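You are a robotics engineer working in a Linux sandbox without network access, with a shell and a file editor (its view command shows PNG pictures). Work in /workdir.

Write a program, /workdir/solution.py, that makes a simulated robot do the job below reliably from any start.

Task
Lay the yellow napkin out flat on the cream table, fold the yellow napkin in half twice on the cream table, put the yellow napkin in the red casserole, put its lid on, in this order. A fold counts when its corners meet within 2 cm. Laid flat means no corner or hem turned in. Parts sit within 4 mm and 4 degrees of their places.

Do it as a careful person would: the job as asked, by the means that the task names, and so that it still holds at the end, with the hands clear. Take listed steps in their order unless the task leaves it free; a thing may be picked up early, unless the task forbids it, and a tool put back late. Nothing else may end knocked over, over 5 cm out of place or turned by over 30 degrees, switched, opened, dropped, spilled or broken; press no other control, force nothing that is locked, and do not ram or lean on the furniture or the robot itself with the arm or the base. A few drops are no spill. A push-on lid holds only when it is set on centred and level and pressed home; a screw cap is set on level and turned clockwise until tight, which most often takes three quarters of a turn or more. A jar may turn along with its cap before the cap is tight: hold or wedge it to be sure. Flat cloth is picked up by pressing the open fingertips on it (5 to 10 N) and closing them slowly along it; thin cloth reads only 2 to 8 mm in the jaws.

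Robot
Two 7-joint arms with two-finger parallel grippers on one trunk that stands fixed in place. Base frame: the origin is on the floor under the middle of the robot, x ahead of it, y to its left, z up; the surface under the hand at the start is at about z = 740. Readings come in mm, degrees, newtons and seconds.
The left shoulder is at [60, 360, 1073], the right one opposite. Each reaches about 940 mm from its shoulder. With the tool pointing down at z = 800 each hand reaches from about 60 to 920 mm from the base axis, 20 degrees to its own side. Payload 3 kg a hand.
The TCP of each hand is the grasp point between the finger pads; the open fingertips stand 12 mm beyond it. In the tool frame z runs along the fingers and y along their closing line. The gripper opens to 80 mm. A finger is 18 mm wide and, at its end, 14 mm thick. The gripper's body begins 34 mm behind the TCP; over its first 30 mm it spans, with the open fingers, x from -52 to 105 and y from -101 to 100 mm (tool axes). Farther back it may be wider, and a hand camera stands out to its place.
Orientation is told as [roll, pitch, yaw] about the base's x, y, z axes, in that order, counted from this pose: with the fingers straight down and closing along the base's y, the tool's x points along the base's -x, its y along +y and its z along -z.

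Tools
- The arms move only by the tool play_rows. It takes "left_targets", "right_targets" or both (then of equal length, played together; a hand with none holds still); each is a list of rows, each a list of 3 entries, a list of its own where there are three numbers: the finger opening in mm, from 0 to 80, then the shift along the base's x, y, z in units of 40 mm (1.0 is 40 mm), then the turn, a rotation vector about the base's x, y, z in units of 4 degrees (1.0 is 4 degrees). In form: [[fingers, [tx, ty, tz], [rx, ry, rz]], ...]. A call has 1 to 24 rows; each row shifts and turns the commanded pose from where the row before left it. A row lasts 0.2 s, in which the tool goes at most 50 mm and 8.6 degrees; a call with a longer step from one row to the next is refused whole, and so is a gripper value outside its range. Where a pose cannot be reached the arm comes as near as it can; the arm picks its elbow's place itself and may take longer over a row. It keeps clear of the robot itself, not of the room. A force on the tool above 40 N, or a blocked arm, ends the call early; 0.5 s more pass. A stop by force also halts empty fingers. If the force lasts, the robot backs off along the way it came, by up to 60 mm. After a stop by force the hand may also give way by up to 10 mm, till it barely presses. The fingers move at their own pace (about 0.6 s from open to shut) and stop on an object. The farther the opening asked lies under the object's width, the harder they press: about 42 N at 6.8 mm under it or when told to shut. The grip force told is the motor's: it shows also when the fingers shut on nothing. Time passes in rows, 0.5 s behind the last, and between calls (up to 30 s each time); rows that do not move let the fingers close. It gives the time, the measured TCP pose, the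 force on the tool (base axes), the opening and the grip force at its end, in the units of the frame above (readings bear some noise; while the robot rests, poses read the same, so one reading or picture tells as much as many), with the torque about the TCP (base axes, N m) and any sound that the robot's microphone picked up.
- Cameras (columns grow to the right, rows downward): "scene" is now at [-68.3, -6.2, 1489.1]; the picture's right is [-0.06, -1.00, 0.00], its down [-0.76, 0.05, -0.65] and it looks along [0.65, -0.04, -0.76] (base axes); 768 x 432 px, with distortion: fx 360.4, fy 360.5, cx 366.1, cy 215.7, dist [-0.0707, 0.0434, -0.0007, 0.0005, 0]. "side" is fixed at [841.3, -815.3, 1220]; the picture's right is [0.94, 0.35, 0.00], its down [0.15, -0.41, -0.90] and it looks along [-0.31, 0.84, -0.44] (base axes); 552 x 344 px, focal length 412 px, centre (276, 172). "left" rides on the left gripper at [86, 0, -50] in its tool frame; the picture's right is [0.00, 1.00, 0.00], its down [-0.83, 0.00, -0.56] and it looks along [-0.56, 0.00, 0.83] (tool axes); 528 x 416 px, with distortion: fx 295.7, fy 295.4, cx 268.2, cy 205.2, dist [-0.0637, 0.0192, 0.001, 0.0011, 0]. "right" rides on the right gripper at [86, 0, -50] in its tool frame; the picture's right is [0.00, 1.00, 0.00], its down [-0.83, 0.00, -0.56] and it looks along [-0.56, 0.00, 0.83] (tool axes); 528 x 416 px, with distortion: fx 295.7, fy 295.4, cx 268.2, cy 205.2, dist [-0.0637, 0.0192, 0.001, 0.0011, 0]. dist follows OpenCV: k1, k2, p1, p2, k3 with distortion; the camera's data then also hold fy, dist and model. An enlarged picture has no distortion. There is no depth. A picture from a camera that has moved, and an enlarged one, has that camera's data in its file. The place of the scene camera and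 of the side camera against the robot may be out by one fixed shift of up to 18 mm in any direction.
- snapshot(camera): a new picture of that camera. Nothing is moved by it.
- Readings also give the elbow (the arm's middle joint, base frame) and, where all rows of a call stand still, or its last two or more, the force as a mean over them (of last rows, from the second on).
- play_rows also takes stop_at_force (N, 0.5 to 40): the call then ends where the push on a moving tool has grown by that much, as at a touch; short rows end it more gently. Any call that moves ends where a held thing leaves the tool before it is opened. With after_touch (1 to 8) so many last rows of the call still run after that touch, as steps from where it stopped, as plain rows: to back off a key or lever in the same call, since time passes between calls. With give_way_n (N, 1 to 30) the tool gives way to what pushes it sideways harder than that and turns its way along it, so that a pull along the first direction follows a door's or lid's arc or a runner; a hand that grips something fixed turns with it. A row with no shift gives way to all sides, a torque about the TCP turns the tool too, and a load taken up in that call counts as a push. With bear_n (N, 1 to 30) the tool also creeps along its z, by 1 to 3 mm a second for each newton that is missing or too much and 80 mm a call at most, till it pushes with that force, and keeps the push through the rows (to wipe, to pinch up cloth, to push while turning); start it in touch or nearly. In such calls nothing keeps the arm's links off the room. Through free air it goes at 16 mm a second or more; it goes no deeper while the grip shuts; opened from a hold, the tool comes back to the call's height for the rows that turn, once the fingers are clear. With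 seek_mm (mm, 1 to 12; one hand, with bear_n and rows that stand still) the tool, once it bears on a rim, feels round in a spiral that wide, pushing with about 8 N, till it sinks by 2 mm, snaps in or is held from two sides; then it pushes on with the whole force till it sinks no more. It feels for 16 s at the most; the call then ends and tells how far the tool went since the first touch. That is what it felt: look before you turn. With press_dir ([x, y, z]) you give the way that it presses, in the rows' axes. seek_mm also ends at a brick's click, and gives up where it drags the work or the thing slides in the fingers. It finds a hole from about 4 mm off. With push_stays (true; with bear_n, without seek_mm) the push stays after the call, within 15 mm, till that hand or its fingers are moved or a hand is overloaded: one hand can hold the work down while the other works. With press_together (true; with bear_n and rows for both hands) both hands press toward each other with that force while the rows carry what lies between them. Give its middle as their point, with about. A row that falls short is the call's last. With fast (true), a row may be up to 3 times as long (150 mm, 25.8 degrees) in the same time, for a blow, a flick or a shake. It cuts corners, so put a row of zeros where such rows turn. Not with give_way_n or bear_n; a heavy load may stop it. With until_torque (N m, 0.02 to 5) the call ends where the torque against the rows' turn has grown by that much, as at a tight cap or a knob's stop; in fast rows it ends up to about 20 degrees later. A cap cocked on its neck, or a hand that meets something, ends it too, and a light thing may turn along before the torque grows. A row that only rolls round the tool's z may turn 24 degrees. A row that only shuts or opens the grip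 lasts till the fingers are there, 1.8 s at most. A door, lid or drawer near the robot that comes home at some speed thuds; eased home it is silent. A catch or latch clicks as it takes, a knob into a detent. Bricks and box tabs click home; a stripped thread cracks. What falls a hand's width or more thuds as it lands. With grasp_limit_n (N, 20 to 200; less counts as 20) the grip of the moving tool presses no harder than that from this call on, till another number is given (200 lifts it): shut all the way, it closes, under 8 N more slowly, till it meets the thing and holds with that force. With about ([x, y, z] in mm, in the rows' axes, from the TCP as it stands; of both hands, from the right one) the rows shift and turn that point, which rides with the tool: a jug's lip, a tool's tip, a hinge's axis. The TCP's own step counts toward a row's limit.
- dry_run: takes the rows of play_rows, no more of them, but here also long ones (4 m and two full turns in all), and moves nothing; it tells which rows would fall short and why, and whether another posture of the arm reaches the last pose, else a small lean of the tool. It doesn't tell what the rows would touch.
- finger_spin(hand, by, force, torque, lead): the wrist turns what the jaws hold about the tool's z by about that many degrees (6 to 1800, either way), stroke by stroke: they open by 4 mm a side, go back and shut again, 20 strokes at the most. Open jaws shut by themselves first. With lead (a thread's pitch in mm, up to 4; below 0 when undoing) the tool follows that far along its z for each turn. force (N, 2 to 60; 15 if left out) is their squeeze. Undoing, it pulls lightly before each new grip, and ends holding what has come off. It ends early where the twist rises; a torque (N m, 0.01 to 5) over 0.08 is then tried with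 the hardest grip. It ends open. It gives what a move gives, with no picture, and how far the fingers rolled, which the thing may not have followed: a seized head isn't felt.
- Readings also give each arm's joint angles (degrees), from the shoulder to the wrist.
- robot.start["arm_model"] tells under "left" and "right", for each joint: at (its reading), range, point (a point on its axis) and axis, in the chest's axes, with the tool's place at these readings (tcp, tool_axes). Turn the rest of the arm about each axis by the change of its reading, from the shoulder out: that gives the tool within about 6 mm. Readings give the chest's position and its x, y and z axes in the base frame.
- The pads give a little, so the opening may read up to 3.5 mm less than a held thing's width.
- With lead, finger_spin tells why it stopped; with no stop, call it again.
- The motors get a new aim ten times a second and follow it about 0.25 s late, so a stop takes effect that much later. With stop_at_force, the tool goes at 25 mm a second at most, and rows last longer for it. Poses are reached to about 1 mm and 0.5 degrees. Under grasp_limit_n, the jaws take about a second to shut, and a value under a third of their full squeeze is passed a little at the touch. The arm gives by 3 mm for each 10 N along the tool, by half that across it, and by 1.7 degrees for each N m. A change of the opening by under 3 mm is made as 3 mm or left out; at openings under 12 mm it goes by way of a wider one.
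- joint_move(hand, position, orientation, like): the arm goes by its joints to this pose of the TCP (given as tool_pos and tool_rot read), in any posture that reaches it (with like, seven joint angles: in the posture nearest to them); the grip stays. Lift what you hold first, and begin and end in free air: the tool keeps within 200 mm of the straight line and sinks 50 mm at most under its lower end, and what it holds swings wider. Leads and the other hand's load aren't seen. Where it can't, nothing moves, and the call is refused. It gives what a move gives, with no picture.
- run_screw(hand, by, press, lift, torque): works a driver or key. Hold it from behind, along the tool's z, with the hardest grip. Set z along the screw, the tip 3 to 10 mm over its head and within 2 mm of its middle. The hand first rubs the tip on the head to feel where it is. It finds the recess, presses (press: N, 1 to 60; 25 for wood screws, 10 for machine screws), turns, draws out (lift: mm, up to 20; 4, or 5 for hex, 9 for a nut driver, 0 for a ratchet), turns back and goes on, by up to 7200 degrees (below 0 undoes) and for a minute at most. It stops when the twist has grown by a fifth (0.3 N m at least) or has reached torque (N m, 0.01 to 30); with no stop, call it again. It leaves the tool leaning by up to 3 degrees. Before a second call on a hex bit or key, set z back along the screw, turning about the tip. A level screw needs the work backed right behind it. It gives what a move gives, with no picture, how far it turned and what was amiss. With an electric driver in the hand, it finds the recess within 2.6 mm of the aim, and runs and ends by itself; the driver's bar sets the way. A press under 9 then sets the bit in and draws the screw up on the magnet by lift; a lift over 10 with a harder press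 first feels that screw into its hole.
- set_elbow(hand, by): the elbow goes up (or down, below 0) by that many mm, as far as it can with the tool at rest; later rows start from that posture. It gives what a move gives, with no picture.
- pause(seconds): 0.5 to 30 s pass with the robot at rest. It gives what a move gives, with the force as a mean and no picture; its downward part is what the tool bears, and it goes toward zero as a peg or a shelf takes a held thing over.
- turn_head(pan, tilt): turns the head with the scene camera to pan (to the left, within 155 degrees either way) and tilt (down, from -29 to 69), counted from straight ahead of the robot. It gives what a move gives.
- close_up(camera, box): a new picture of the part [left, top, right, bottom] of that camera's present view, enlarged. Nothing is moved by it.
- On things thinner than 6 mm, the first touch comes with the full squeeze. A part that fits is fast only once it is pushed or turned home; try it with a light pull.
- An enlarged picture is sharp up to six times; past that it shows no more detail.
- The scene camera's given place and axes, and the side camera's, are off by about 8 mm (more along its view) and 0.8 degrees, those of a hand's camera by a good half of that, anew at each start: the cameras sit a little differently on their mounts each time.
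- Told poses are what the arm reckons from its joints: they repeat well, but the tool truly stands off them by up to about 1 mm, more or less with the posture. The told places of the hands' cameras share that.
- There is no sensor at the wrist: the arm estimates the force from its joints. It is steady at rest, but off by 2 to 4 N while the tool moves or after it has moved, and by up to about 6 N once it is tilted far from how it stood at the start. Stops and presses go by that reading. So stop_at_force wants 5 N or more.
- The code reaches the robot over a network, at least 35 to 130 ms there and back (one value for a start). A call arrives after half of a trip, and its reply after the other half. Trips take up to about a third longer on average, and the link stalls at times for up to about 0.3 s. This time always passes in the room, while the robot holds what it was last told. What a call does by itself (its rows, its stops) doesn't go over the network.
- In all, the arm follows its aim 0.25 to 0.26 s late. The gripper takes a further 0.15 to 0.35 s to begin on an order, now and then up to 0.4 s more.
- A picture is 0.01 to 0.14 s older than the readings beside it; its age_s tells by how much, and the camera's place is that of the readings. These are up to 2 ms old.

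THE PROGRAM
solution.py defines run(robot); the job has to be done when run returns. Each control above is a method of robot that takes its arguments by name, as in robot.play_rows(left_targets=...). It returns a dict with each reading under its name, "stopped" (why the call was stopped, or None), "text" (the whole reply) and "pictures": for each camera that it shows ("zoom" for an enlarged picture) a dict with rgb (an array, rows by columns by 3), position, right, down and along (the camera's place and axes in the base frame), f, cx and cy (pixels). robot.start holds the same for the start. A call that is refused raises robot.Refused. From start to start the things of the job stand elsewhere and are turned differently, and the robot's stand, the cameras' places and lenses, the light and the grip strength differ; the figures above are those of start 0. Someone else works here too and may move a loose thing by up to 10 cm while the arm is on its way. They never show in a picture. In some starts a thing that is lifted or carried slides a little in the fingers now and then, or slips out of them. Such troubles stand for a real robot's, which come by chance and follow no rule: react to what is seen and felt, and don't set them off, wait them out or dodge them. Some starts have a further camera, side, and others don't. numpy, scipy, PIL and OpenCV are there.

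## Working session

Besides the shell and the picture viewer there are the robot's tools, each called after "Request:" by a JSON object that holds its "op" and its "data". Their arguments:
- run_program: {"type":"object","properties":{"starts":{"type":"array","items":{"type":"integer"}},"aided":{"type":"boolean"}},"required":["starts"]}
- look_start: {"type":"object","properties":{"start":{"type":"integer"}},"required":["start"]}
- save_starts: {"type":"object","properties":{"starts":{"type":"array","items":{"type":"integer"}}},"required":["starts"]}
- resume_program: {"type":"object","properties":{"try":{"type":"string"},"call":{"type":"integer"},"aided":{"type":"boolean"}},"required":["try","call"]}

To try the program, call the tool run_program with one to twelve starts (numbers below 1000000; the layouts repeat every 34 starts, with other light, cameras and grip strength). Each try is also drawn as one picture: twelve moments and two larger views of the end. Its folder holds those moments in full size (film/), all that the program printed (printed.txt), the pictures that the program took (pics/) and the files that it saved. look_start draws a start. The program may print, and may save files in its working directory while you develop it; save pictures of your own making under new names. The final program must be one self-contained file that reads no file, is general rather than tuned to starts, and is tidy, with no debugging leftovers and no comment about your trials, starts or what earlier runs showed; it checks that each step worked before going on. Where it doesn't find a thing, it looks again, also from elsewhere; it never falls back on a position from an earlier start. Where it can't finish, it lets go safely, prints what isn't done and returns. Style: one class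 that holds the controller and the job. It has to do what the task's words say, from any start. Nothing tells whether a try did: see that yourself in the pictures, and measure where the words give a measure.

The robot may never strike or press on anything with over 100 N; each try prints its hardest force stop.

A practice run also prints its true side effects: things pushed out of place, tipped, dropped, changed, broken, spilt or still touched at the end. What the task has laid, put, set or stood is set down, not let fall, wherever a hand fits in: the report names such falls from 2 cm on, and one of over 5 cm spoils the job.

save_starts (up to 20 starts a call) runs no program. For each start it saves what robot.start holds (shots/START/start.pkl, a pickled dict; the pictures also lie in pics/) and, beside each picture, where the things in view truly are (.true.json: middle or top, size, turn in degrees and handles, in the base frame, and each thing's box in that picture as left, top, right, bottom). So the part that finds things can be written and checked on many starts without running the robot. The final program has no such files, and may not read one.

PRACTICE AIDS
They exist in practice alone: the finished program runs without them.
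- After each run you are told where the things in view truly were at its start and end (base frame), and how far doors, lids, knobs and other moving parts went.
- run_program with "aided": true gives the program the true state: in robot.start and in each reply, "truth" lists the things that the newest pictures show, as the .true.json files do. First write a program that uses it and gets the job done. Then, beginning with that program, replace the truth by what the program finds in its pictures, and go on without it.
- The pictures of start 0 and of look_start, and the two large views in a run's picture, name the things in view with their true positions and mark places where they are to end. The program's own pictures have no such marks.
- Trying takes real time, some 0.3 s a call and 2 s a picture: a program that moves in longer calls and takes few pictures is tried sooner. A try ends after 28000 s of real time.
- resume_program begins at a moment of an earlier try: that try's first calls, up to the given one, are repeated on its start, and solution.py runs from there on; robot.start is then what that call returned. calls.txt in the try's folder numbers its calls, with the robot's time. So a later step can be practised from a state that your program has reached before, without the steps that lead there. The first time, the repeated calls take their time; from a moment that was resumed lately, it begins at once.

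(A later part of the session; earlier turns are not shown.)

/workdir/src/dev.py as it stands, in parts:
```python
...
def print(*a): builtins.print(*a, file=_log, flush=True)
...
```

View /workdir/view/m0.png

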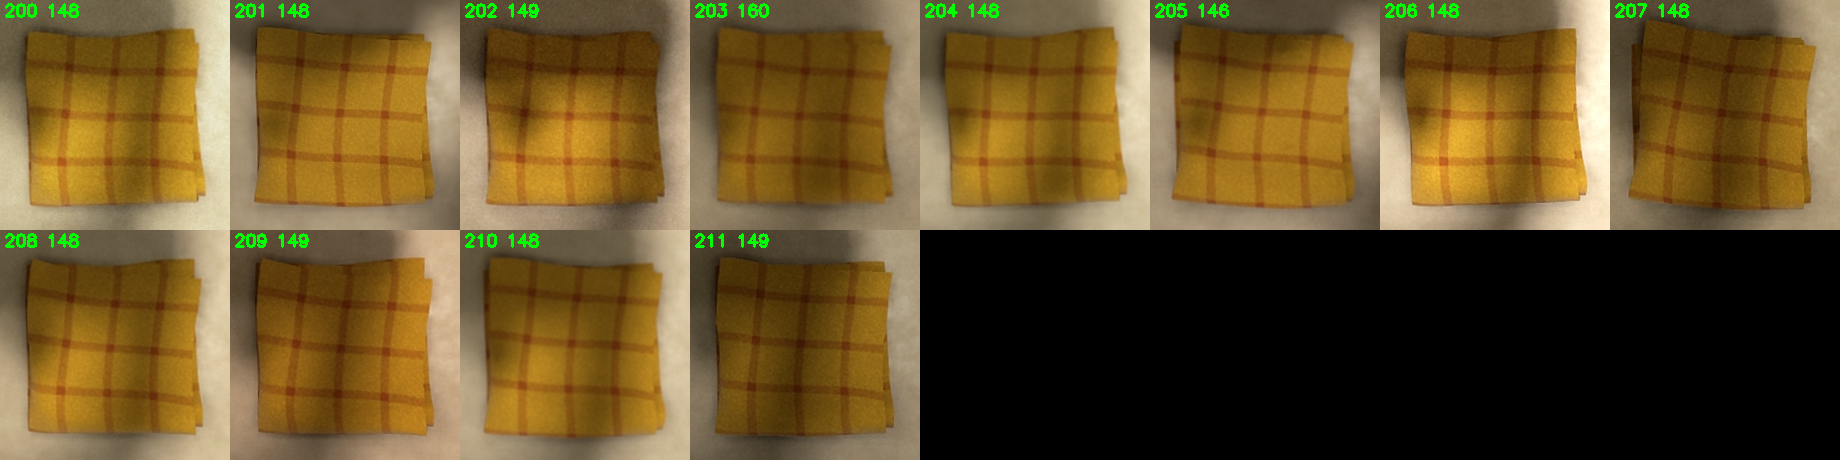

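```bash
cd /workdir; cmp solution.py exp/final_140.py && echo same; python3 -m py_compile solution.py && echo compiles; wc -l solution.py; grep -nE "open\(|pickle|truth|imwrite|np\.load|np\.save" solution.py | head
```

```text
same
compiles
1205 solution.py
```

```bash
cd /workdir; ls -d */ | head -30; for f in $(ls -t $(find . -maxdepth 4 -name printed.txt -newermt '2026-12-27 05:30' 2>/dev/null) | head -26); do d=$(dirname $f); echo "$d birth $(stat -c %w $d | cut -c12-19) first $(ls -tr $d/pics/* 2>/dev/null | head -1 | xargs -r stat -c %y | cut -c12-19) end $(stat -c %y $f | cut -c12-19) calls $(wc -l < $d/calls.txt)"; done
```

```text
__pycache__/
exp/
pics/
runs/
shots/
src/
start0/
tools/
view/
./runs/140_start209 birth 04:48:37 first 00:00:00 end 08:25:45 calls 2851
./runs/140_start208 birth 04:49:01 first 00:00:00 end 08:06:43 calls 2538
```

```bash
cd /workdir; grep -nE "10\.5|18\.5|- 1\.5|range\(20\)|ATTEMPT|attempt" solution.py; awk '/def second_fold/,/def stow/' solution.py | head -130; tail -75 solution.py
```

```text
623:        for attempt in range(4):
624:            view = self.look(hand, self.pot + shift / (1 + attempt), height + 25 * attempt, yaw)
702:        for attempt in range(3):
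703:            if not self.pinch({hand: (point, yaw)}, 48 + 5 * attempt, 7 + attempt):
802:        for attempt in range(9):
812:                if not self.pinch({hand: (point, yaw)}, 48, 7 + attempt % 3, feel=True):
831:        for attempt in range(6):
832:            turn = turned(40 * SIDE[holder] * ((2 * attempt + twist) % 3))
844:            spot = hook + turn.apply(offset) + (22 + 2 * attempt) * UP + 9 * fingers(level)
848:                return float(np.linalg.norm(offset)) - 2 * attempt
1028:        start, end, drift = self.edge - 5, far[0] - overhang - 10.5, 0.65 * (far - near)[1] - 1.5
1043:        if max(span(*pair) for pair in combinations((top, corners[1], far), 2)) > 18.5:
1153:        for attempt in range(12):
1160:            aside = attempt % 3 == 2 and span(self.lid, seat) < 220
1175:        for _ in range(20):
    def second_fold(self, near, far):
        """Takes the strip's overhanging end near its corners and lays them on those of the far end.
        As the hand opens, its rear finger tips the pinched hem forward."""
        y, overhang = near[1] + 45, self.edge + STRIP - far[0]
        self.take_overhang(y, -75)
        start, end, drift = self.edge - 5, far[0] - overhang - 10.5, 0.65 * (far - near)[1] - 1.5
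        arc = []
        for share in np.arange(1, 9) / 8:
            rotation = turned(90, -75 + 105 * share)
            tip = np.array([start + (end - start) * (1 - np.cos(np.pi * share)) / 2, y + drift * share,
                            CLOTH_Z + 20 * share + 0.4 * (end - start) * np.sin(np.pi * share)])
            arc.append((tip - FINGERTIP * fingers(rotation), rotation))
        self.go("left", *arc, (tip + (FINGERTIP - 1) * UP, turned(90)), step=20)
        self.check_holding("left")
        here = self.position("left")
        self.go("left", (None, None, 14), (here + [12, 0, 0], None, 36), (here + [28, 0, 0], None, 60),
                (here + [42, 0, 4],), (here + [46, 0, 60],), step=16)
        self.napkin = np.array([far[0] - 70, FOLDING_LANE, CLOTH_Z])
        view, corners, yaw = self.see_folded(280, [(132, 166), (138, 161), (144, 166), (138, 174)])
        top = top_corner(view, corners[1], corner_axes(yaw, 1), self.stripes[2])
        if max(span(*pair) for pair in combinations((top, corners[1], far), 2)) > 18.5:
            raise RuntimeError("the second fold's corners do not meet")
        if not lies_smooth(view, top, corner_axes(yaw, 1), self.stripes[2]):
            raise RuntimeError("the upper half does not lie smooth")
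        return corners, yaw

    # ------------------------------------------------------------ the casserole

    def over_pot(self, left, z):
        """A waypoint over the casserole, that far to the left of its middle."""
        return at(self.pot + left * heading(self.pot_yaw + 90), z), turned(self.pot_yaw)

    def line_up_square(self, corners, yaw):
        """Slides the folded napkin until its second fold reaches over the table's edge; gives that fold's middle."""
        goal = self.edge - 30
        fold = corners[[1, 2]].mean(axis=0) - 152 * heading(yaw)
        self.napkin = np.array([goal + 90, FOLDING_LANE, CLOTH_Z])
        for _ in range(4):
            self.slide(fold + 95 * heading(yaw), yaw, [([goal + 95, FOLDING_LANE], 0)], 60)
            _, outline = self.see_napkin(300)
            corners, yaw = box_corners(outline, 0)
            fold = corners[[0, 3]].mean(axis=0)
            if abs(fold[0] - goal) < 5 and abs(yaw) < 6:
                return fold
        raise RuntimeError("the napkin's fold does not lie along the table's edge")

    def stow(self, fold):
            raise RuntimeError("the fingers did not get round the knob")
        self.grip([hand], [0, 0, 0])
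        if abs(self.gap(hand) - KNOB) > 4:
            raise RuntimeError("the knob is not in the fingers")
        rotation = turned(wrap(goal_yaw - yaw, 90)) * lean.inv() * rotation
        self.lid, seat = goal, goal + LID_GRIP * UP
        high = max(knob[2] + 20, RIM_Z + LID_PLATE + LID_GRIP + 20)
        self.go(hand, (at(knob, high), lean.inv() * self.rotation(hand)), (at(seat, high), rotation), step=25)
        self.go(hand, (seat + 22 * UP,), step=20)

    def release_lid(self, hand):
        """Lowers the lid, if the hand holds it, until it rests, and lets go of it."""
        if self.opening[hand] == 0 and self.gap(hand) > KNOB / 2:
            with suppress(*self.troubles):
                self.go(hand, (at(self.position(hand), TABLE_Z + LID_PLATE),), step=3, stop_at_force=8)
        with suppress(*self.troubles):
            self.grip([hand], [66, 66])
            self.go(hand, (self.position(hand) - 60 * fingers(self.rotation(hand)),))

    def put_lid_on(self):
        """Sets the lid on until it is seen to sit level and centred; now and then it is set aside
        for a fresh look at the casserole."""
        for attempt in range(12):
            hand, turn = self.find_lid()
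            lean, yaw = lean_and_yaw(turn)
            seat = at(self.pot, RIM_Z - LID_SINK + LID_PLATE)
            if span(self.lid, seat) < 3.5 and abs(self.lid[2] - seat[2]) < 4 \
                    and abs(wrap(yaw - self.pot_yaw, 90)) < 3 and lean.magnitude() < np.radians(1.8):
                return
            aside = attempt % 3 == 2 and span(self.lid, seat) < 220
            goal = np.array([500, self.pot[1] + 290, TABLE_Z + LID_PLATE]) if aside else seat
            try:
                self.move_lid(hand, turn, goal, self.pot_yaw)
            except self.troubles as trouble:
                print(f"Trying the lid again: {trouble}")
            self.release_lid(hand)
            if aside:
                self.sight_rim(hand, np.zeros(3), 270, 0)
        raise RuntimeError("the lid does not sit on the casserole")

    # ------------------------------------------------------------ the whole job

    def do_napkin(self):
        """Lays the napkin flat, folds it and stows it; starts over where a step goes wrong."""
        for _ in range(20):
            self.steps_done = 0
            self.find_napkin()
            try:
                flat = self.lay_flat()
                self.steps_done = 1
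                strip = self.first_fold(flat)
                self.steps_done = 2
                square = self.second_fold(*self.line_up_strip(strip))
                self.steps_done = 3
                self.stow(self.line_up_square(*square))
                self.steps_done = 4
                return
            except self.troubles as trouble:
                print(f"Starting over with the napkin: {trouble}.")
                self.let_go()
        raise RuntimeError("too many tries went wrong")

    def run(self):
        try:
            self.survey()
            self.do_napkin()
            self.put_lid_on()
            print("The napkin lies folded in the casserole and the lid is on.")
        except self.troubles as trouble:
            print(f"Stopped, as {trouble}. Not done: {', '.join(STEPS[self.steps_done:])}.")
        self.park(*HANDS)


def run(robot):
    NapkinJob(robot).run()
```

```bash
cd /workdir; for d in runs/140_* runs/139_*; do echo "$d birth $(stat -c %w $d | cut -c12-19) mod $(stat -c %y $d | cut -c12-19) printed $(stat -c %y $d/printed.txt | cut -c12-19) calls $(wc -l < $d/calls.txt) lastcall $(tail -1 $d/calls.txt | cut -c1-50)"; done; stat -c '%y %n' solution.py exp/final_140.py; nproc
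```

```text
runs/140_start200 birth 04:48:37 mod 08:33:24 printed 05:00:02 calls 158 lastcall 158 328.8 s play_rows
runs/140_start201 birth 04:48:38 mod 08:33:26 printed 05:00:20 calls 173 lastcall 173 363.7 s joint_move
runs/140_start202 birth 04:48:36 mod 08:33:28 printed 05:00:20 calls 168 lastcall 168 346.4 s joint_move
runs/140_start203 birth 04:49:02 mod 08:33:29 printed 05:00:32 calls 172 lastcall 172 349.8 s play_rows
runs/140_start204 birth 04:48:38 mod 08:33:31 printed 05:00:24 calls 160 lastcall 160 344.7 s play_rows
runs/140_start205 birth 04:48:38 mod 08:33:33 printed 04:59:42 calls 158 lastcall 158 325.5 s joint_move
runs/140_start206 birth 04:49:04 mod 08:33:34 printed 05:00:13 calls 169 lastcall 169 341.5 s play_rows
runs/140_start207 birth 04:49:04 mod 08:33:36 printed 05:00:48 calls 167 lastcall 167 351.3 s play_rows
runs/140_start208 birth 04:49:01 mod 08:33:38 printed 08:06:43 calls 2538 lastcall 2538 5177.5 s joint_move
runs/140_start209 birth 04:48:37 mod 08:33:39 printed 08:25:45 calls 2851 lastcall 2851 5758.4 s joint_move
runs/140_start210 birth 04:49:03 mod 08:33:41 printed 05:00:30 calls 160 lastcall 160 352.8 s play_rows
runs/140_start211 birth 04:49:03 mod 08:33:42 printed 05:00:31 calls 158 lastcall 158 349.9 s play_rows
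runs/139_start188 birth 03:11:39 mod 04:43:59 printed 03:24:58 calls 196 lastcall 196 401.5 s play_rows
runs/139_start189 birth 03:12:06 mod 04:44:00 printed 03:25:09 calls 207 lastcall 207 393.4 s joint_move
runs/139_start190 birth 03:12:05 mod 04:44:02 printed 03:26:34 calls 190 lastcall 190 405.5 s play_rows
runs/139_start191 birth 03:12:01 mod 04:44:04 printed 03:23:38 calls 168 lastcall 168 339.7 s joint_move
runs/139_start192 birth 03:11:40 mod 04:44:06 printed 03:23:21 calls 159 lastcall 159 333.0 s joint_move
runs/139_start193 birth 03:12:04 mod 04:44:08 printed 03:25:14 calls 174 lastcall 174 369.7 s play_rows
runs/139_start194 birth 03:11:39 mod 04:43:52 printed 04:25:13 calls 835 lastcall 835 1809.4 s joint_move
runs/139_start195 birth 03:12:04 mod 04:44:10 printed 03:25:04 calls 174 lastcall 174 369.7 s play_rows
runs/139_start196 birth 03:11:42 mod 04:43:55 printed 04:40:58 calls 992 lastcall 992 2051.9 s joint_move
runs/139_start197 birth 03:11:40 mod 04:44:12 printed 03:24:16 calls 187 lastcall 187 363.1 s joint_move
runs/139_start198 birth 03:12:05 mod 04:44:13 printed 03:23:54 calls 165 lastcall 165 338.9 s joint_move
runs/139_start199 birth 03:11:40 mod 04:44:15 printed 03:24:13 calls 158 lastcall 158 343.1 s play_rows
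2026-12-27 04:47:14.328550989 +0000 solution.py
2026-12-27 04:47:14.377852085 +0000 exp/final_140.py
2
```

```bash
cd /workdir; ls -t tools | head -12; ls runs/140_start202; grep -v '^$' runs/140_start202/printed.txt | tail -12 | cut -c1-600; for f in $(ls -t tools/* | head -3); do echo "== $f"; head -40 $f | cut -c1-220; done
```

```text
diag.py
diag4.py
diag3.py
diag2.py
seq.py
endchk.py
topchk.py
rimscore.py
sheet.py
tab4.py
zz.py
x.sh
calls.txt
film
film.png
mount.npy
pics
printed.txt
solution.py
Trying the lid again: the knob is not in the fingers
The napkin lies folded in the casserole and the lid is on.
== tools/diag.py
import sys,glob,json,pickle,os; sys.path.insert(0,'/workdir/tools')
exec(open('/workdir/src/a_head.py').read())
np.set_printoptions(precision=1,suppress=True,linewidth=200)
def raw(f):
    j=json.load(open(f[:-4]+'.json')); j['rgb']=cv2.imread(f)[...,::-1]; return with_colours(j)
num=lambda f:int(f.split('/')[-1].split('_')[0])
def views(d):
    fs=sorted(glob.glob(d+'/pics/*_left.png'),key=num); S=[]
    if not os.path.exists(d+'/mount.npy'):
        for f in fs[1:12]:
            v=remounted(raw(f),np.zeros(6)); r=find_rim(v)
            if r and len(S)<4: S.append((v,r[2])); last=r
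        np.save(d+'/mount.npy',fit_rim(S,last[0],last[1],True)[2])
    m=np.load(d+'/mount.npy')
    for f in [f for f in fs if 100<num(f)<200]:
        v=remounted(raw(f),m)
        if v['along'][2]<-0.8: yield num(f),v,json.load(open(f[:-4]+'.json'))['position'][2]-742
if __name__=='__main__':
  for d in sys.argv[1:]:
    print(d)
    for n,v,h in views(d):
        o,w=napkin_outline(v)
        if o is None or not w or area(o)<15000: continue
        if abs(h-401)<4:
            C=outline_corners(v,o); P=np.array([c['point'] for c in C if c['real']>0.3])
            print(n,'FLAT',flat_corners(v,o) is not None,np.array([c['real'] for c in C])*100,f'area {area(o)/NAPKIN**2:.2f}', *((np.linalg.norm(P-np.roll(P,1,0),axis=1), round(span(P[0],P[2])-span(P[1],P[3]))) if len(P)
        for hh,name,meet in ((331,'F1',[0,3]),(281,'F2',[1])):
            if abs(h-hh)<4:
                c,y=box_corners(o,0); T=[stripe_corner(v,c[k],heading(y+90*k),heading(y+90*k+90),24) for k in meet]
                print(n,name,np.linalg.norm(c-np.roll(c,-1,0),axis=1),f'fill {area(o)/area(c):.3f}',[((t-c[k])[:2].round().tolist(),round(span(t,c[k]),1),round(m,2)) for k,(t,m) in zip(meet,T)], c[1,:2] if name=='F2' els
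        if abs(h-352)<4:
            _,s,a=box_around(o); c,y=box_corners(o,wrap(a+90*np.argmin(s),180,45)); print(n,'  strip far',c[0,:2],'near',c[3,:2])
== tools/diag4.py
import sys; sys.path.insert(0,'/workdir/tools')
from diag import *
from mont import mont
ims=[];names=[]
for d in sys.argv[1:]:
    for n,v,h in views(d):
        if abs(h-352)>4: continue
        o,w=napkin_outline(v)
        if o is None or area(o)<30000: continue
        _,s,a=box_around(o); c,y=box_corners(o,wrap(a+90*np.argmin(s),180,45)); print(d[-3:],n,c[:,:2].round().tolist(),round(o[:,0].min()))
        m=c.mean(0); g=np.linspace(170,-170,400); gy=np.linspace(97,-97,228); uv=project(v,level_grid(m[0]+g,m[1]+gy,742.)).astype(np.float32)
        im=cv2.remap(np.ascontiguousarray(v['rgb'][...,::-1]),uv[...,0],uv[...,1],cv2.INTER_CUBIC); cv2.putText(im,f'{d[-3:]} {n}',(3,14),0,0.5,(0,255,0),2); ims.append(im)
while len(ims)%8: ims.append(ims[0]*0)
cv2.imwrite('view/m0.png',np.vstack([np.hstack(ims[i:i+8]) for i in range(0,len(ims),8)]))
== tools/diag3.py
import sys,re; sys.path.insert(0,'/workdir/tools')
from diag import *
def pk(d):
    for f in sorted(glob.glob(d+'/v*_left.pkl'),key=lambda f:int(re.search(r'/v(\d+)',f)[1])):
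        p,t=pickle.load(open(f,'rb')); v=with_colours(p); v['t']={x['name']:x for x in t}
        if v['along'][2]<-0.8: yield re.search(r'/v(\d+)',f)[1],v,v['position'][2]-742
from mont import mont
ims=[];names=[]
for d in sys.argv[1:]:
    out=d[5:]
    for n,v,h in (pk(d) if glob.glob(d+'/v*pkl') else views(d)):
        if min(abs(h-x) for x in (401,331,281,352))>4: continue
        o,w=napkin_outline(v)
        if o is None or not w or area(o)<15000: continue
        oc=np.array(v['t']['yellow napkin']['own_corners']) if 't' in v else None
        if abs(h-401)<4:
            ok=flat_corners(v,o) is not None; out+=f"\n  {n} flat {ok} {min([c['real'] for c in outline_corners(v,o,9)]):.2f}"
            if ok: S=stripe_offsets(v,o)
        if abs(h-331)<4:
            c,y=box_corners(o,0); out+=f' F1 {np.linalg.norm(c-np.roll(c,-1,0),axis=1).round().astype(int)} '+str([round(span(top_corner(v,c[k],corner_axes(y,k),S[k]),c[k])) for k in (0,3)])
            if oc is not None: out+=f' ({np.sort(np.linalg.norm(oc[:,None]-oc[None],axis=2)+999*np.eye(4),1)[:,0].max():.0f})'
        if abs(h-352)<4:
            _,s,a=box_around(o); c,y=box_corners(o,wrap(a+90*np.argmin(s),180,45)); far=c[0]
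        if abs(h-281)<4 and area(o)<30000:
            c,y=box_corners(o,0); ax=corner_axes(y,1); t=top_corner(v,c[1],ax,S[2]); q=t+S[2]@ax+80*ax[0]; t2,m2=stripe_corner(v,q,*ax,16)
            out+=f' F2 {np.linalg.norm(c-np.roll(c,-1,0),axis=1).round().astype(int)} {area(o)/area(c):.2f} box {span(t,c[1]):.0f} far {span(t,far):.0f} {(t-far)[:2].round()} bf {span(c[1],far):.0f} left {(t2-q)[:2].roun
            if oc is not None: out+=f' ({np.linalg.norm(oc[:,None]-oc[None],axis=2).max():.0f})'
            m=c.mean(0); g=np.linspace(100,-100,230); uv=project(v,level_grid(m[0]+g,m[1]+g,742.)).astype(np.float32)
            ims.append(cv2.remap(np.ascontiguousarray(v['rgb'][...,::-1]),uv[...,0],uv[...,1],cv2.INTER_CUBIC)); names.append(f'{d[-3:]} {n}')
    print(out.replace('\n  ',' ',1))
cv2.imwrite('view/m0.png',mont(ims,8,230,names))
```

```bash
cd /workdir; sed -e 's/far\[0\] - overhang - 10.5, 0.65 \* (far - near)\[1\] - 1.5/far[0] - overhang - 9.5, 0.65 * (far - near)[1] + 0.5/' -e 's/far), 2)) > 18.5:/far), 2)) > 19.5:/' exp/final_140.py > exp/final_141.py; sed -e '1175s/range(20)/range(1)/' exp/final_141.py > solution.py; diff exp/final_140.py solution.py; python3 -m py_compile solution.py
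```

```text
1028c1028
<         start, end, drift = self.edge - 5, far[0] - overhang - 10.5, 0.65 * (far - near)[1] - 1.5
---
>         start, end, drift = self.edge - 5, far[0] - overhang - 9.5, 0.65 * (far - near)[1] + 0.5
1043c1043
<         if max(span(*pair) for pair in combinations((top, corners[1], far), 2)) > 18.5:
---
>         if max(span(*pair) for pair in combinations((top, corners[1], far), 2)) > 19.5:
1175c1175
<         for _ in range(20):
---
>         for _ in range(1):
```

Request:
{"op": "run_program", "data": {"starts": [212,213,214,215,216,217,218,219,220,221]}}

```text
start 212: the program ran to its end; ended at 338 s after 158 calls; force stops 0; side effects: none; picture: runs/141_start212/film.png
truly, at the start (base frame, mm): yellow napkin middle [687.0, -239.0, 746.0], its own corners [[611.0, -233.0, 741.0], [502.0, -316.0, 742.0], [705.0, -179.0, 743.0], [886.0, -194.0, 750.0]], 54% lying open; cream table top [647.0, 395.0, 740.0], turned -90.0 degrees; hot box top [415.0, 30.0, 748.0], turned -90.0 degrees; red casserole lid middle [722.0, 110.0, 763.0], turned -121.0 degrees; red casserole middle [415.0, 30.0, 775.0], turned -90.0 degrees
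truly, at the end (base frame, mm): yellow napkin middle [417.0, 25.0, 752.0], its own corners [[342.0, -38.0, 749.0], [351.0, -43.0, 749.0], [357.0, -49.0, 751.0], [347.0, -45.0, 751.0]], 27% lying open; cream table top [647.0, 395.0, 740.0], turned -90.0 degrees; red casserole lid middle [416.0, 30.0, 824.0], turned -90.0 degrees
The napkin lies folded in the casserole and the lid is on.

start 213: the program ran to its end; ended at 266 s after 126 calls; force stops 0; side effects: none; picture: runs/141_start213/film.png
truly, at the start (base frame, mm): yellow napkin middle [649.0, -285.0, 746.0], its own corners [[574.0, -272.0, 741.0], [458.0, -346.0, 743.0], [669.0, -223.0, 750.0], [851.0, -260.0, 750.0]], 53% lying open; cream table top [647.0, 345.0, 740.0], turned -90.0 degrees; hot box top [415.0, -20.0, 748.0], turned -90.0 degrees; red casserole lid middle [769.0, 88.0, 763.0], turned 63.0 degrees; red casserole middle [415.0, -20.0, 775.0], turned -90.0 degrees
truly, at the end (base frame, mm): yellow napkin middle [439.0, 684.0, 744.0], its own corners [[518.0, 618.0, 741.0], [511.0, 619.0, 742.0], [513.0, 624.0, 742.0], [499.0, 613.0, 744.0]], 26% lying open; cream table top [647.0, 345.0, 740.0], turned -90.0 degrees; hot box top [415.0, -20.0, 748.0], turned -90.0 degrees; red casserole lid middle [769.0, 88.0, 763.0], turned 63.0 degrees
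Starting over with the napkin: the second fold's corners do not meet.
Stopped, as too many tries went wrong. Not done: the second fold, putting it in the casserole, the lid.

start 214: the program ran to its end; ended at 467 s after 215 calls; force stops 0; side effects: none; picture: runs/141_start214/film.png
truly, at the start (base frame, mm): yellow napkin middle [691.0, -265.0, 746.0], its own corners [[619.0, -248.0, 741.0], [498.0, -323.0, 742.0], [717.0, -207.0, 743.0], [894.0, -239.0, 749.0]], 55% lying open; cream table top [647.0, 345.0, 740.0], turned -90.0 degrees; hot box top [415.0, -20.0, 748.0], turned -90.0 degrees; red casserole lid middle [713.0, 100.0, 763.0], turned 30.0 degrees; red casserole middle [415.0, -20.0, 775.0], turned -90.0 degrees
truly, at the end (base frame, mm): yellow napkin middle [413.0, -25.0, 752.0], its own corners [[338.0, -86.0, 749.0], [345.0, -95.0, 749.0], [353.0, -98.0, 751.0], [344.0, -96.0, 752.0]], 27% lying open; cream table top [647.0, 345.0, 740.0], turned -90.0 degrees; hot box top [414.0, -20.0, 748.0], turned -90.0 degrees; red casserole lid middle [412.0, -20.0, 824.0], turned -1.0 degrees
Trying the lid again: stopped in row 12 (left hand): the held thing left the tool; the commanded pose is now the measured one
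Trying the lid again: stopped in row 7 (left hand): the held thing left the tool; the commanded pose is now the measured one
Trying the lid again: stopped in row 11 (left hand): the held thing left the tool; the commanded pose is now the measured one
The napkin lies folded in the casserole and the lid is on.

start 215: the program ran to its end; ended at 352 s after 160 calls; force stops 0; side effects: none; picture: runs/141_start215/film.png
truly, at the start (base frame, mm): yellow napkin middle [644.0, -293.0, 746.0], its own corners [[568.0, -304.0, 741.0], [480.0, -406.0, 742.0], [649.0, -229.0, 747.0], [829.0, -210.0, 752.0]], 52% lying open; cream table top [647.0, 345.0, 740.0], turned -90.0 degrees; hot box top [415.0, -20.0, 748.0], turned -90.0 degrees; red casserole lid middle [733.0, 42.0, 763.0], turned -137.0 degrees; red casserole middle [415.0, -20.0, 775.0], turned -90.0 degrees
truly, at the end (base frame, mm): yellow napkin middle [417.0, -18.0, 754.0], its own corners [[347.0, -83.0, 749.0], [355.0, -91.0, 749.0], [353.0, -91.0, 750.0], [350.0, -94.0, 751.0]], 26% lying open; cream table top [647.0, 345.0, 740.0], turned -90.0 degrees; hot box top [415.0, -20.0, 748.0], turned -90.0 degrees; red casserole lid middle [416.0, -20.0, 824.0], turned 180.0 degrees
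The napkin lies folded in the casserole and the lid is on.

start 216: the program ran to its end; ended at 260 s after 127 calls; force stops 0; side effects: none; picture: runs/141_start216/film.png
truly, at the start (base frame, mm): yellow napkin middle [650.0, -231.0, 746.0], its own corners [[575.0, -235.0, 741.0], [475.0, -328.0, 742.0], [660.0, -168.0, 743.0], [842.0, -163.0, 750.0]], 52% lying open; cream table top [647.0, 395.0, 740.0], turned -90.0 degrees; hot box top [415.0, 30.0, 748.0], turned -90.0 degrees; red casserole lid middle [721.0, 108.0, 763.0], turned -87.0 degrees; red casserole middle [415.0, 30.0, 775.0], turned -90.0 degrees
truly, at the end (base frame, mm): yellow napkin middle [439.0, 685.0, 743.0], its own corners [[515.0, 618.0, 741.0], [511.0, 620.0, 742.0], [512.0, 621.0, 742.0], [496.0, 612.0, 749.0]], 27% lying open; cream table top [647.0, 395.0, 740.0], turned -90.0 degrees; hot box top [415.0, 30.0, 748.0], turned -90.0 degrees; red casserole lid middle [721.0, 108.0, 763.0], turned -87.0 degrees
Starting over with the napkin: the second fold's corners do not meet.
Stopped, as too many tries went wrong. Not done: the second fold, putting it in the casserole, the lid.

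start 217: the program ran to its end; ended at 341 s after 158 calls; force stops 0; side effects: none; picture: runs/141_start217/film.png
truly, at the start (base frame, mm): yellow napkin middle [736.0, -316.0, 745.0], its own corners [[659.0, -308.0, 741.0], [557.0, -409.0, 744.0], [755.0, -250.0, 747.0], [933.0, -260.0, 750.0]], 54% lying open; cream table top [697.0, 295.0, 740.0], turned -90.0 degrees; hot box top [465.0, -70.0, 748.0], turned -90.0 degrees; red casserole lid middle [763.0, -71.0, 763.0], turned -83.0 degrees; red casserole middle [465.0, -70.0, 775.0], turned -90.0 degrees
truly, at the end (base frame, mm): yellow napkin middle [465.0, -70.0, 754.0], its own corners [[395.0, -132.0, 749.0], [401.0, -139.0, 749.0], [407.0, -147.0, 749.0], [395.0, -141.0, 750.0]], 26% lying open; cream table top [697.0, 295.0, 740.0], turned -90.0 degrees; hot box top [465.0, -70.0, 748.0], turned -90.0 degrees; red casserole lid middle [465.0, -70.0, 824.0], turned -90.0 degrees
The napkin lies folded in the casserole and the lid is on.

start 218: the program ran to its end; ended at 353 s after 166 calls; force stops 0; side effects: none; picture: runs/141_start218/film.png
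truly, at the start (base frame, mm): yellow napkin middle [658.0, -376.0, 746.0], its own corners [[583.0, -369.0, 741.0], [479.0, -465.0, 742.0], [668.0, -311.0, 745.0], [856.0, -323.0, 750.0]], 54% lying open; cream table top [647.0, 245.0, 740.0], turned -90.0 degrees; hot box top [415.0, -120.0, 748.0], turned -90.0 degrees; red casserole lid middle [731.0, -25.0, 763.0], turned 42.0 degrees; red casserole middle [415.0, -120.0, 775.0], turned -90.0 degrees
truly, at the end (base frame, mm): yellow napkin middle [411.0, -122.0, 752.0], its own corners [[334.0, -183.0, 749.0], [339.0, -187.0, 749.0], [346.0, -190.0, 751.0], [341.0, -191.0, 752.0]], 27% lying open; cream table top [647.0, 245.0, 740.0], turned -90.0 degrees; hot box top [415.0, -120.0, 748.0], turned -90.0 degrees; red casserole lid middle [413.0, -120.0, 824.0], turned 0.0 degrees
Trying the lid again: the fingers did not get round the knob
The napkin lies folded in the casserole and the lid is on.

start 219: the program ran to its end; ended at 371 s after 160 calls; force stops 0; side effects: none; picture: runs/141_start219/film.png
truly, at the start (base frame, mm): yellow napkin middle [643.0, -280.0, 746.0], its own corners [[569.0, -278.0, 741.0], [465.0, -371.0, 741.0], [653.0, -217.0, 743.0], [840.0, -221.0, 750.0]], 54% lying open; cream table top [647.0, 345.0, 740.0], turned -90.0 degrees; hot box top [415.0, -20.0, 748.0], turned -90.0 degrees; red casserole lid middle [795.0, 36.0, 763.0], turned -127.0 degrees; red casserole middle [415.0, -20.0, 775.0], turned -90.0 degrees
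truly, at the end (base frame, mm): yellow napkin middle [416.0, -23.0, 752.0], its own corners [[337.0, -80.0, 749.0], [346.0, -93.0, 749.0], [354.0, -94.0, 750.0], [347.0, -95.0, 752.0]], 27% lying open; cream table top [647.0, 345.0, 740.0], turned -90.0 degrees; hot box top [415.0, -20.0, 748.0], turned -90.0 degrees; red casserole lid middle [416.0, -21.0, 824.0], turned -90.0 degrees
The napkin lies folded in the casserole and the lid is on.

start 220: the program ran to its end; ended at 342 s after 166 calls; force stops 0; side effects: none; picture: runs/141_start220/film.png
truly, at the start (base frame, mm): yellow napkin middle [662.0, -195.0, 746.0], its own corners [[587.0, -183.0, 741.0], [481.0, -279.0, 741.0], [665.0, -129.0, 746.0], [863.0, -152.0, 749.0]], 53% lying open; cream table top [647.0, 445.0, 740.0], turned -90.0 degrees; hot box top [415.0, 80.0, 748.0], turned -90.0 degrees; red casserole lid middle [738.0, 91.0, 763.0], turned -104.0 degrees; red casserole middle [415.0, 80.0, 775.0], turned -90.0 degrees
truly, at the end (base frame, mm): yellow napkin middle [418.0, 78.0, 752.0], its own corners [[345.0, 19.0, 749.0], [352.0, 7.0, 749.0], [358.0, 4.0, 749.0], [350.0, 5.0, 750.0]], 27% lying open; cream table top [647.0, 445.0, 740.0], turned -90.0 degrees; red casserole lid middle [418.0, 75.0, 824.0], turned -91.0 degrees
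The napkin lies folded in the casserole and the lid is on.

start 221: the program ran to its end; ended at 408 s after 194 calls; force stops 0; side effects: none; picture: runs/141_start221/film.png
truly, at the start (base frame, mm): yellow napkin middle [605.0, -285.0, 746.0], its own corners [[531.0, -287.0, 741.0], [427.0, -379.0, 742.0], [619.0, -223.0, 742.0], [798.0, -218.0, 749.0]], 54% lying open; cream table top [647.0, 345.0, 740.0], turned -90.0 degrees; hot box top [415.0, -20.0, 748.0], turned -90.0 degrees; red casserole lid middle [733.0, 17.0, 763.0], turned -101.0 degrees; red casserole middle [415.0, -20.0, 775.0], turned -90.0 degrees
truly, at the end (base frame, mm): yellow napkin middle [413.0, -18.0, 752.0], its own corners [[340.0, -81.0, 749.0], [347.0, -90.0, 749.0], [354.0, -91.0, 751.0], [346.0, -93.0, 752.0]], 26% lying open; cream table top [647.0, 345.0, 740.0], turned -90.0 degrees; hot box top [414.0, -20.0, 748.0], turned -90.0 degrees; red casserole lid middle [413.0, -21.0, 824.0], turned -89.0 degrees
Trying the lid again: the knob is not in the fingers
The napkin lies folded in the casserole and the lid is on.
```

```bash
cd /workdir; cp exp/final_140.py solution.py; cmp solution.py runs/140_start200/solution.py && echo "identical to the version run on 200-211"; python3 - <<'E'
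import numpy as np
C={212:[[342,-38,749],[351,-43,749],[357,-49,751],[347,-45,751]],213:[[518,618,741],[511,619,742],[513,624,742],[499,613,744]],214:[[338,-86,749],[345,-95,749],[353,-98,751],[344,-96,752]],215:[[347,-83,749],[355,-91,749],[353,-91,750],[350,-94,751]],216:[[515,618,741],[511,620,742],[512,621,742],[496,612,749]],217:[[395,-132,749],[401,-139,749],[407,-147,749],[395,-141,750]],218:[[334,-183,749],[339,-187,749],[346,-190,751],[341,-191,752]],219:[[337,-80,749],[346,-93,749],[354,-94,750],[347,-95,752]],220:[[345,19,749],[352,7,749],[358,4,749],[350,5,750]],221:[[340,-81,749],[347,-90,749],[354,-91,751],[346,-93,752]]}
for k,c in C.items():
    c=np.array(c,float); print(k, round(np.linalg.norm(c[:,None]-c[None],axis=2).max(),1))
print('220 lid from start place of casserole', round(np.hypot(3,5),1))
E
```

```text
identical to the version run on 200-211
212 18.7
213 19.9
214 19.3
215 11.6
216 21.5
217 19.2
218 14.0
219 22.0
220 19.8
221 17.3
220 lid from start place of casserole 5.8
```

View /workdir/runs/141_start220/film.png

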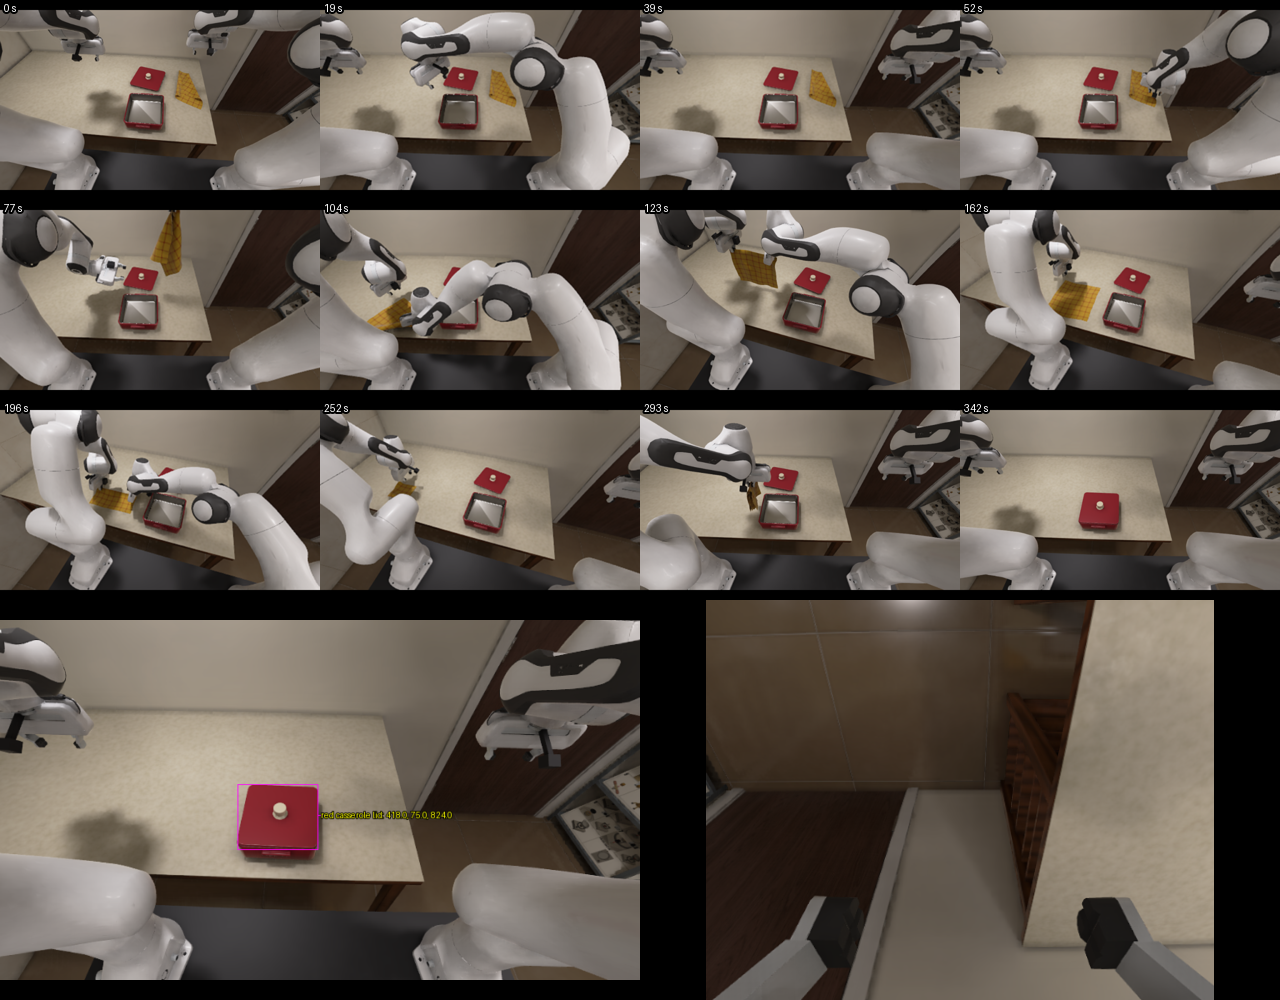

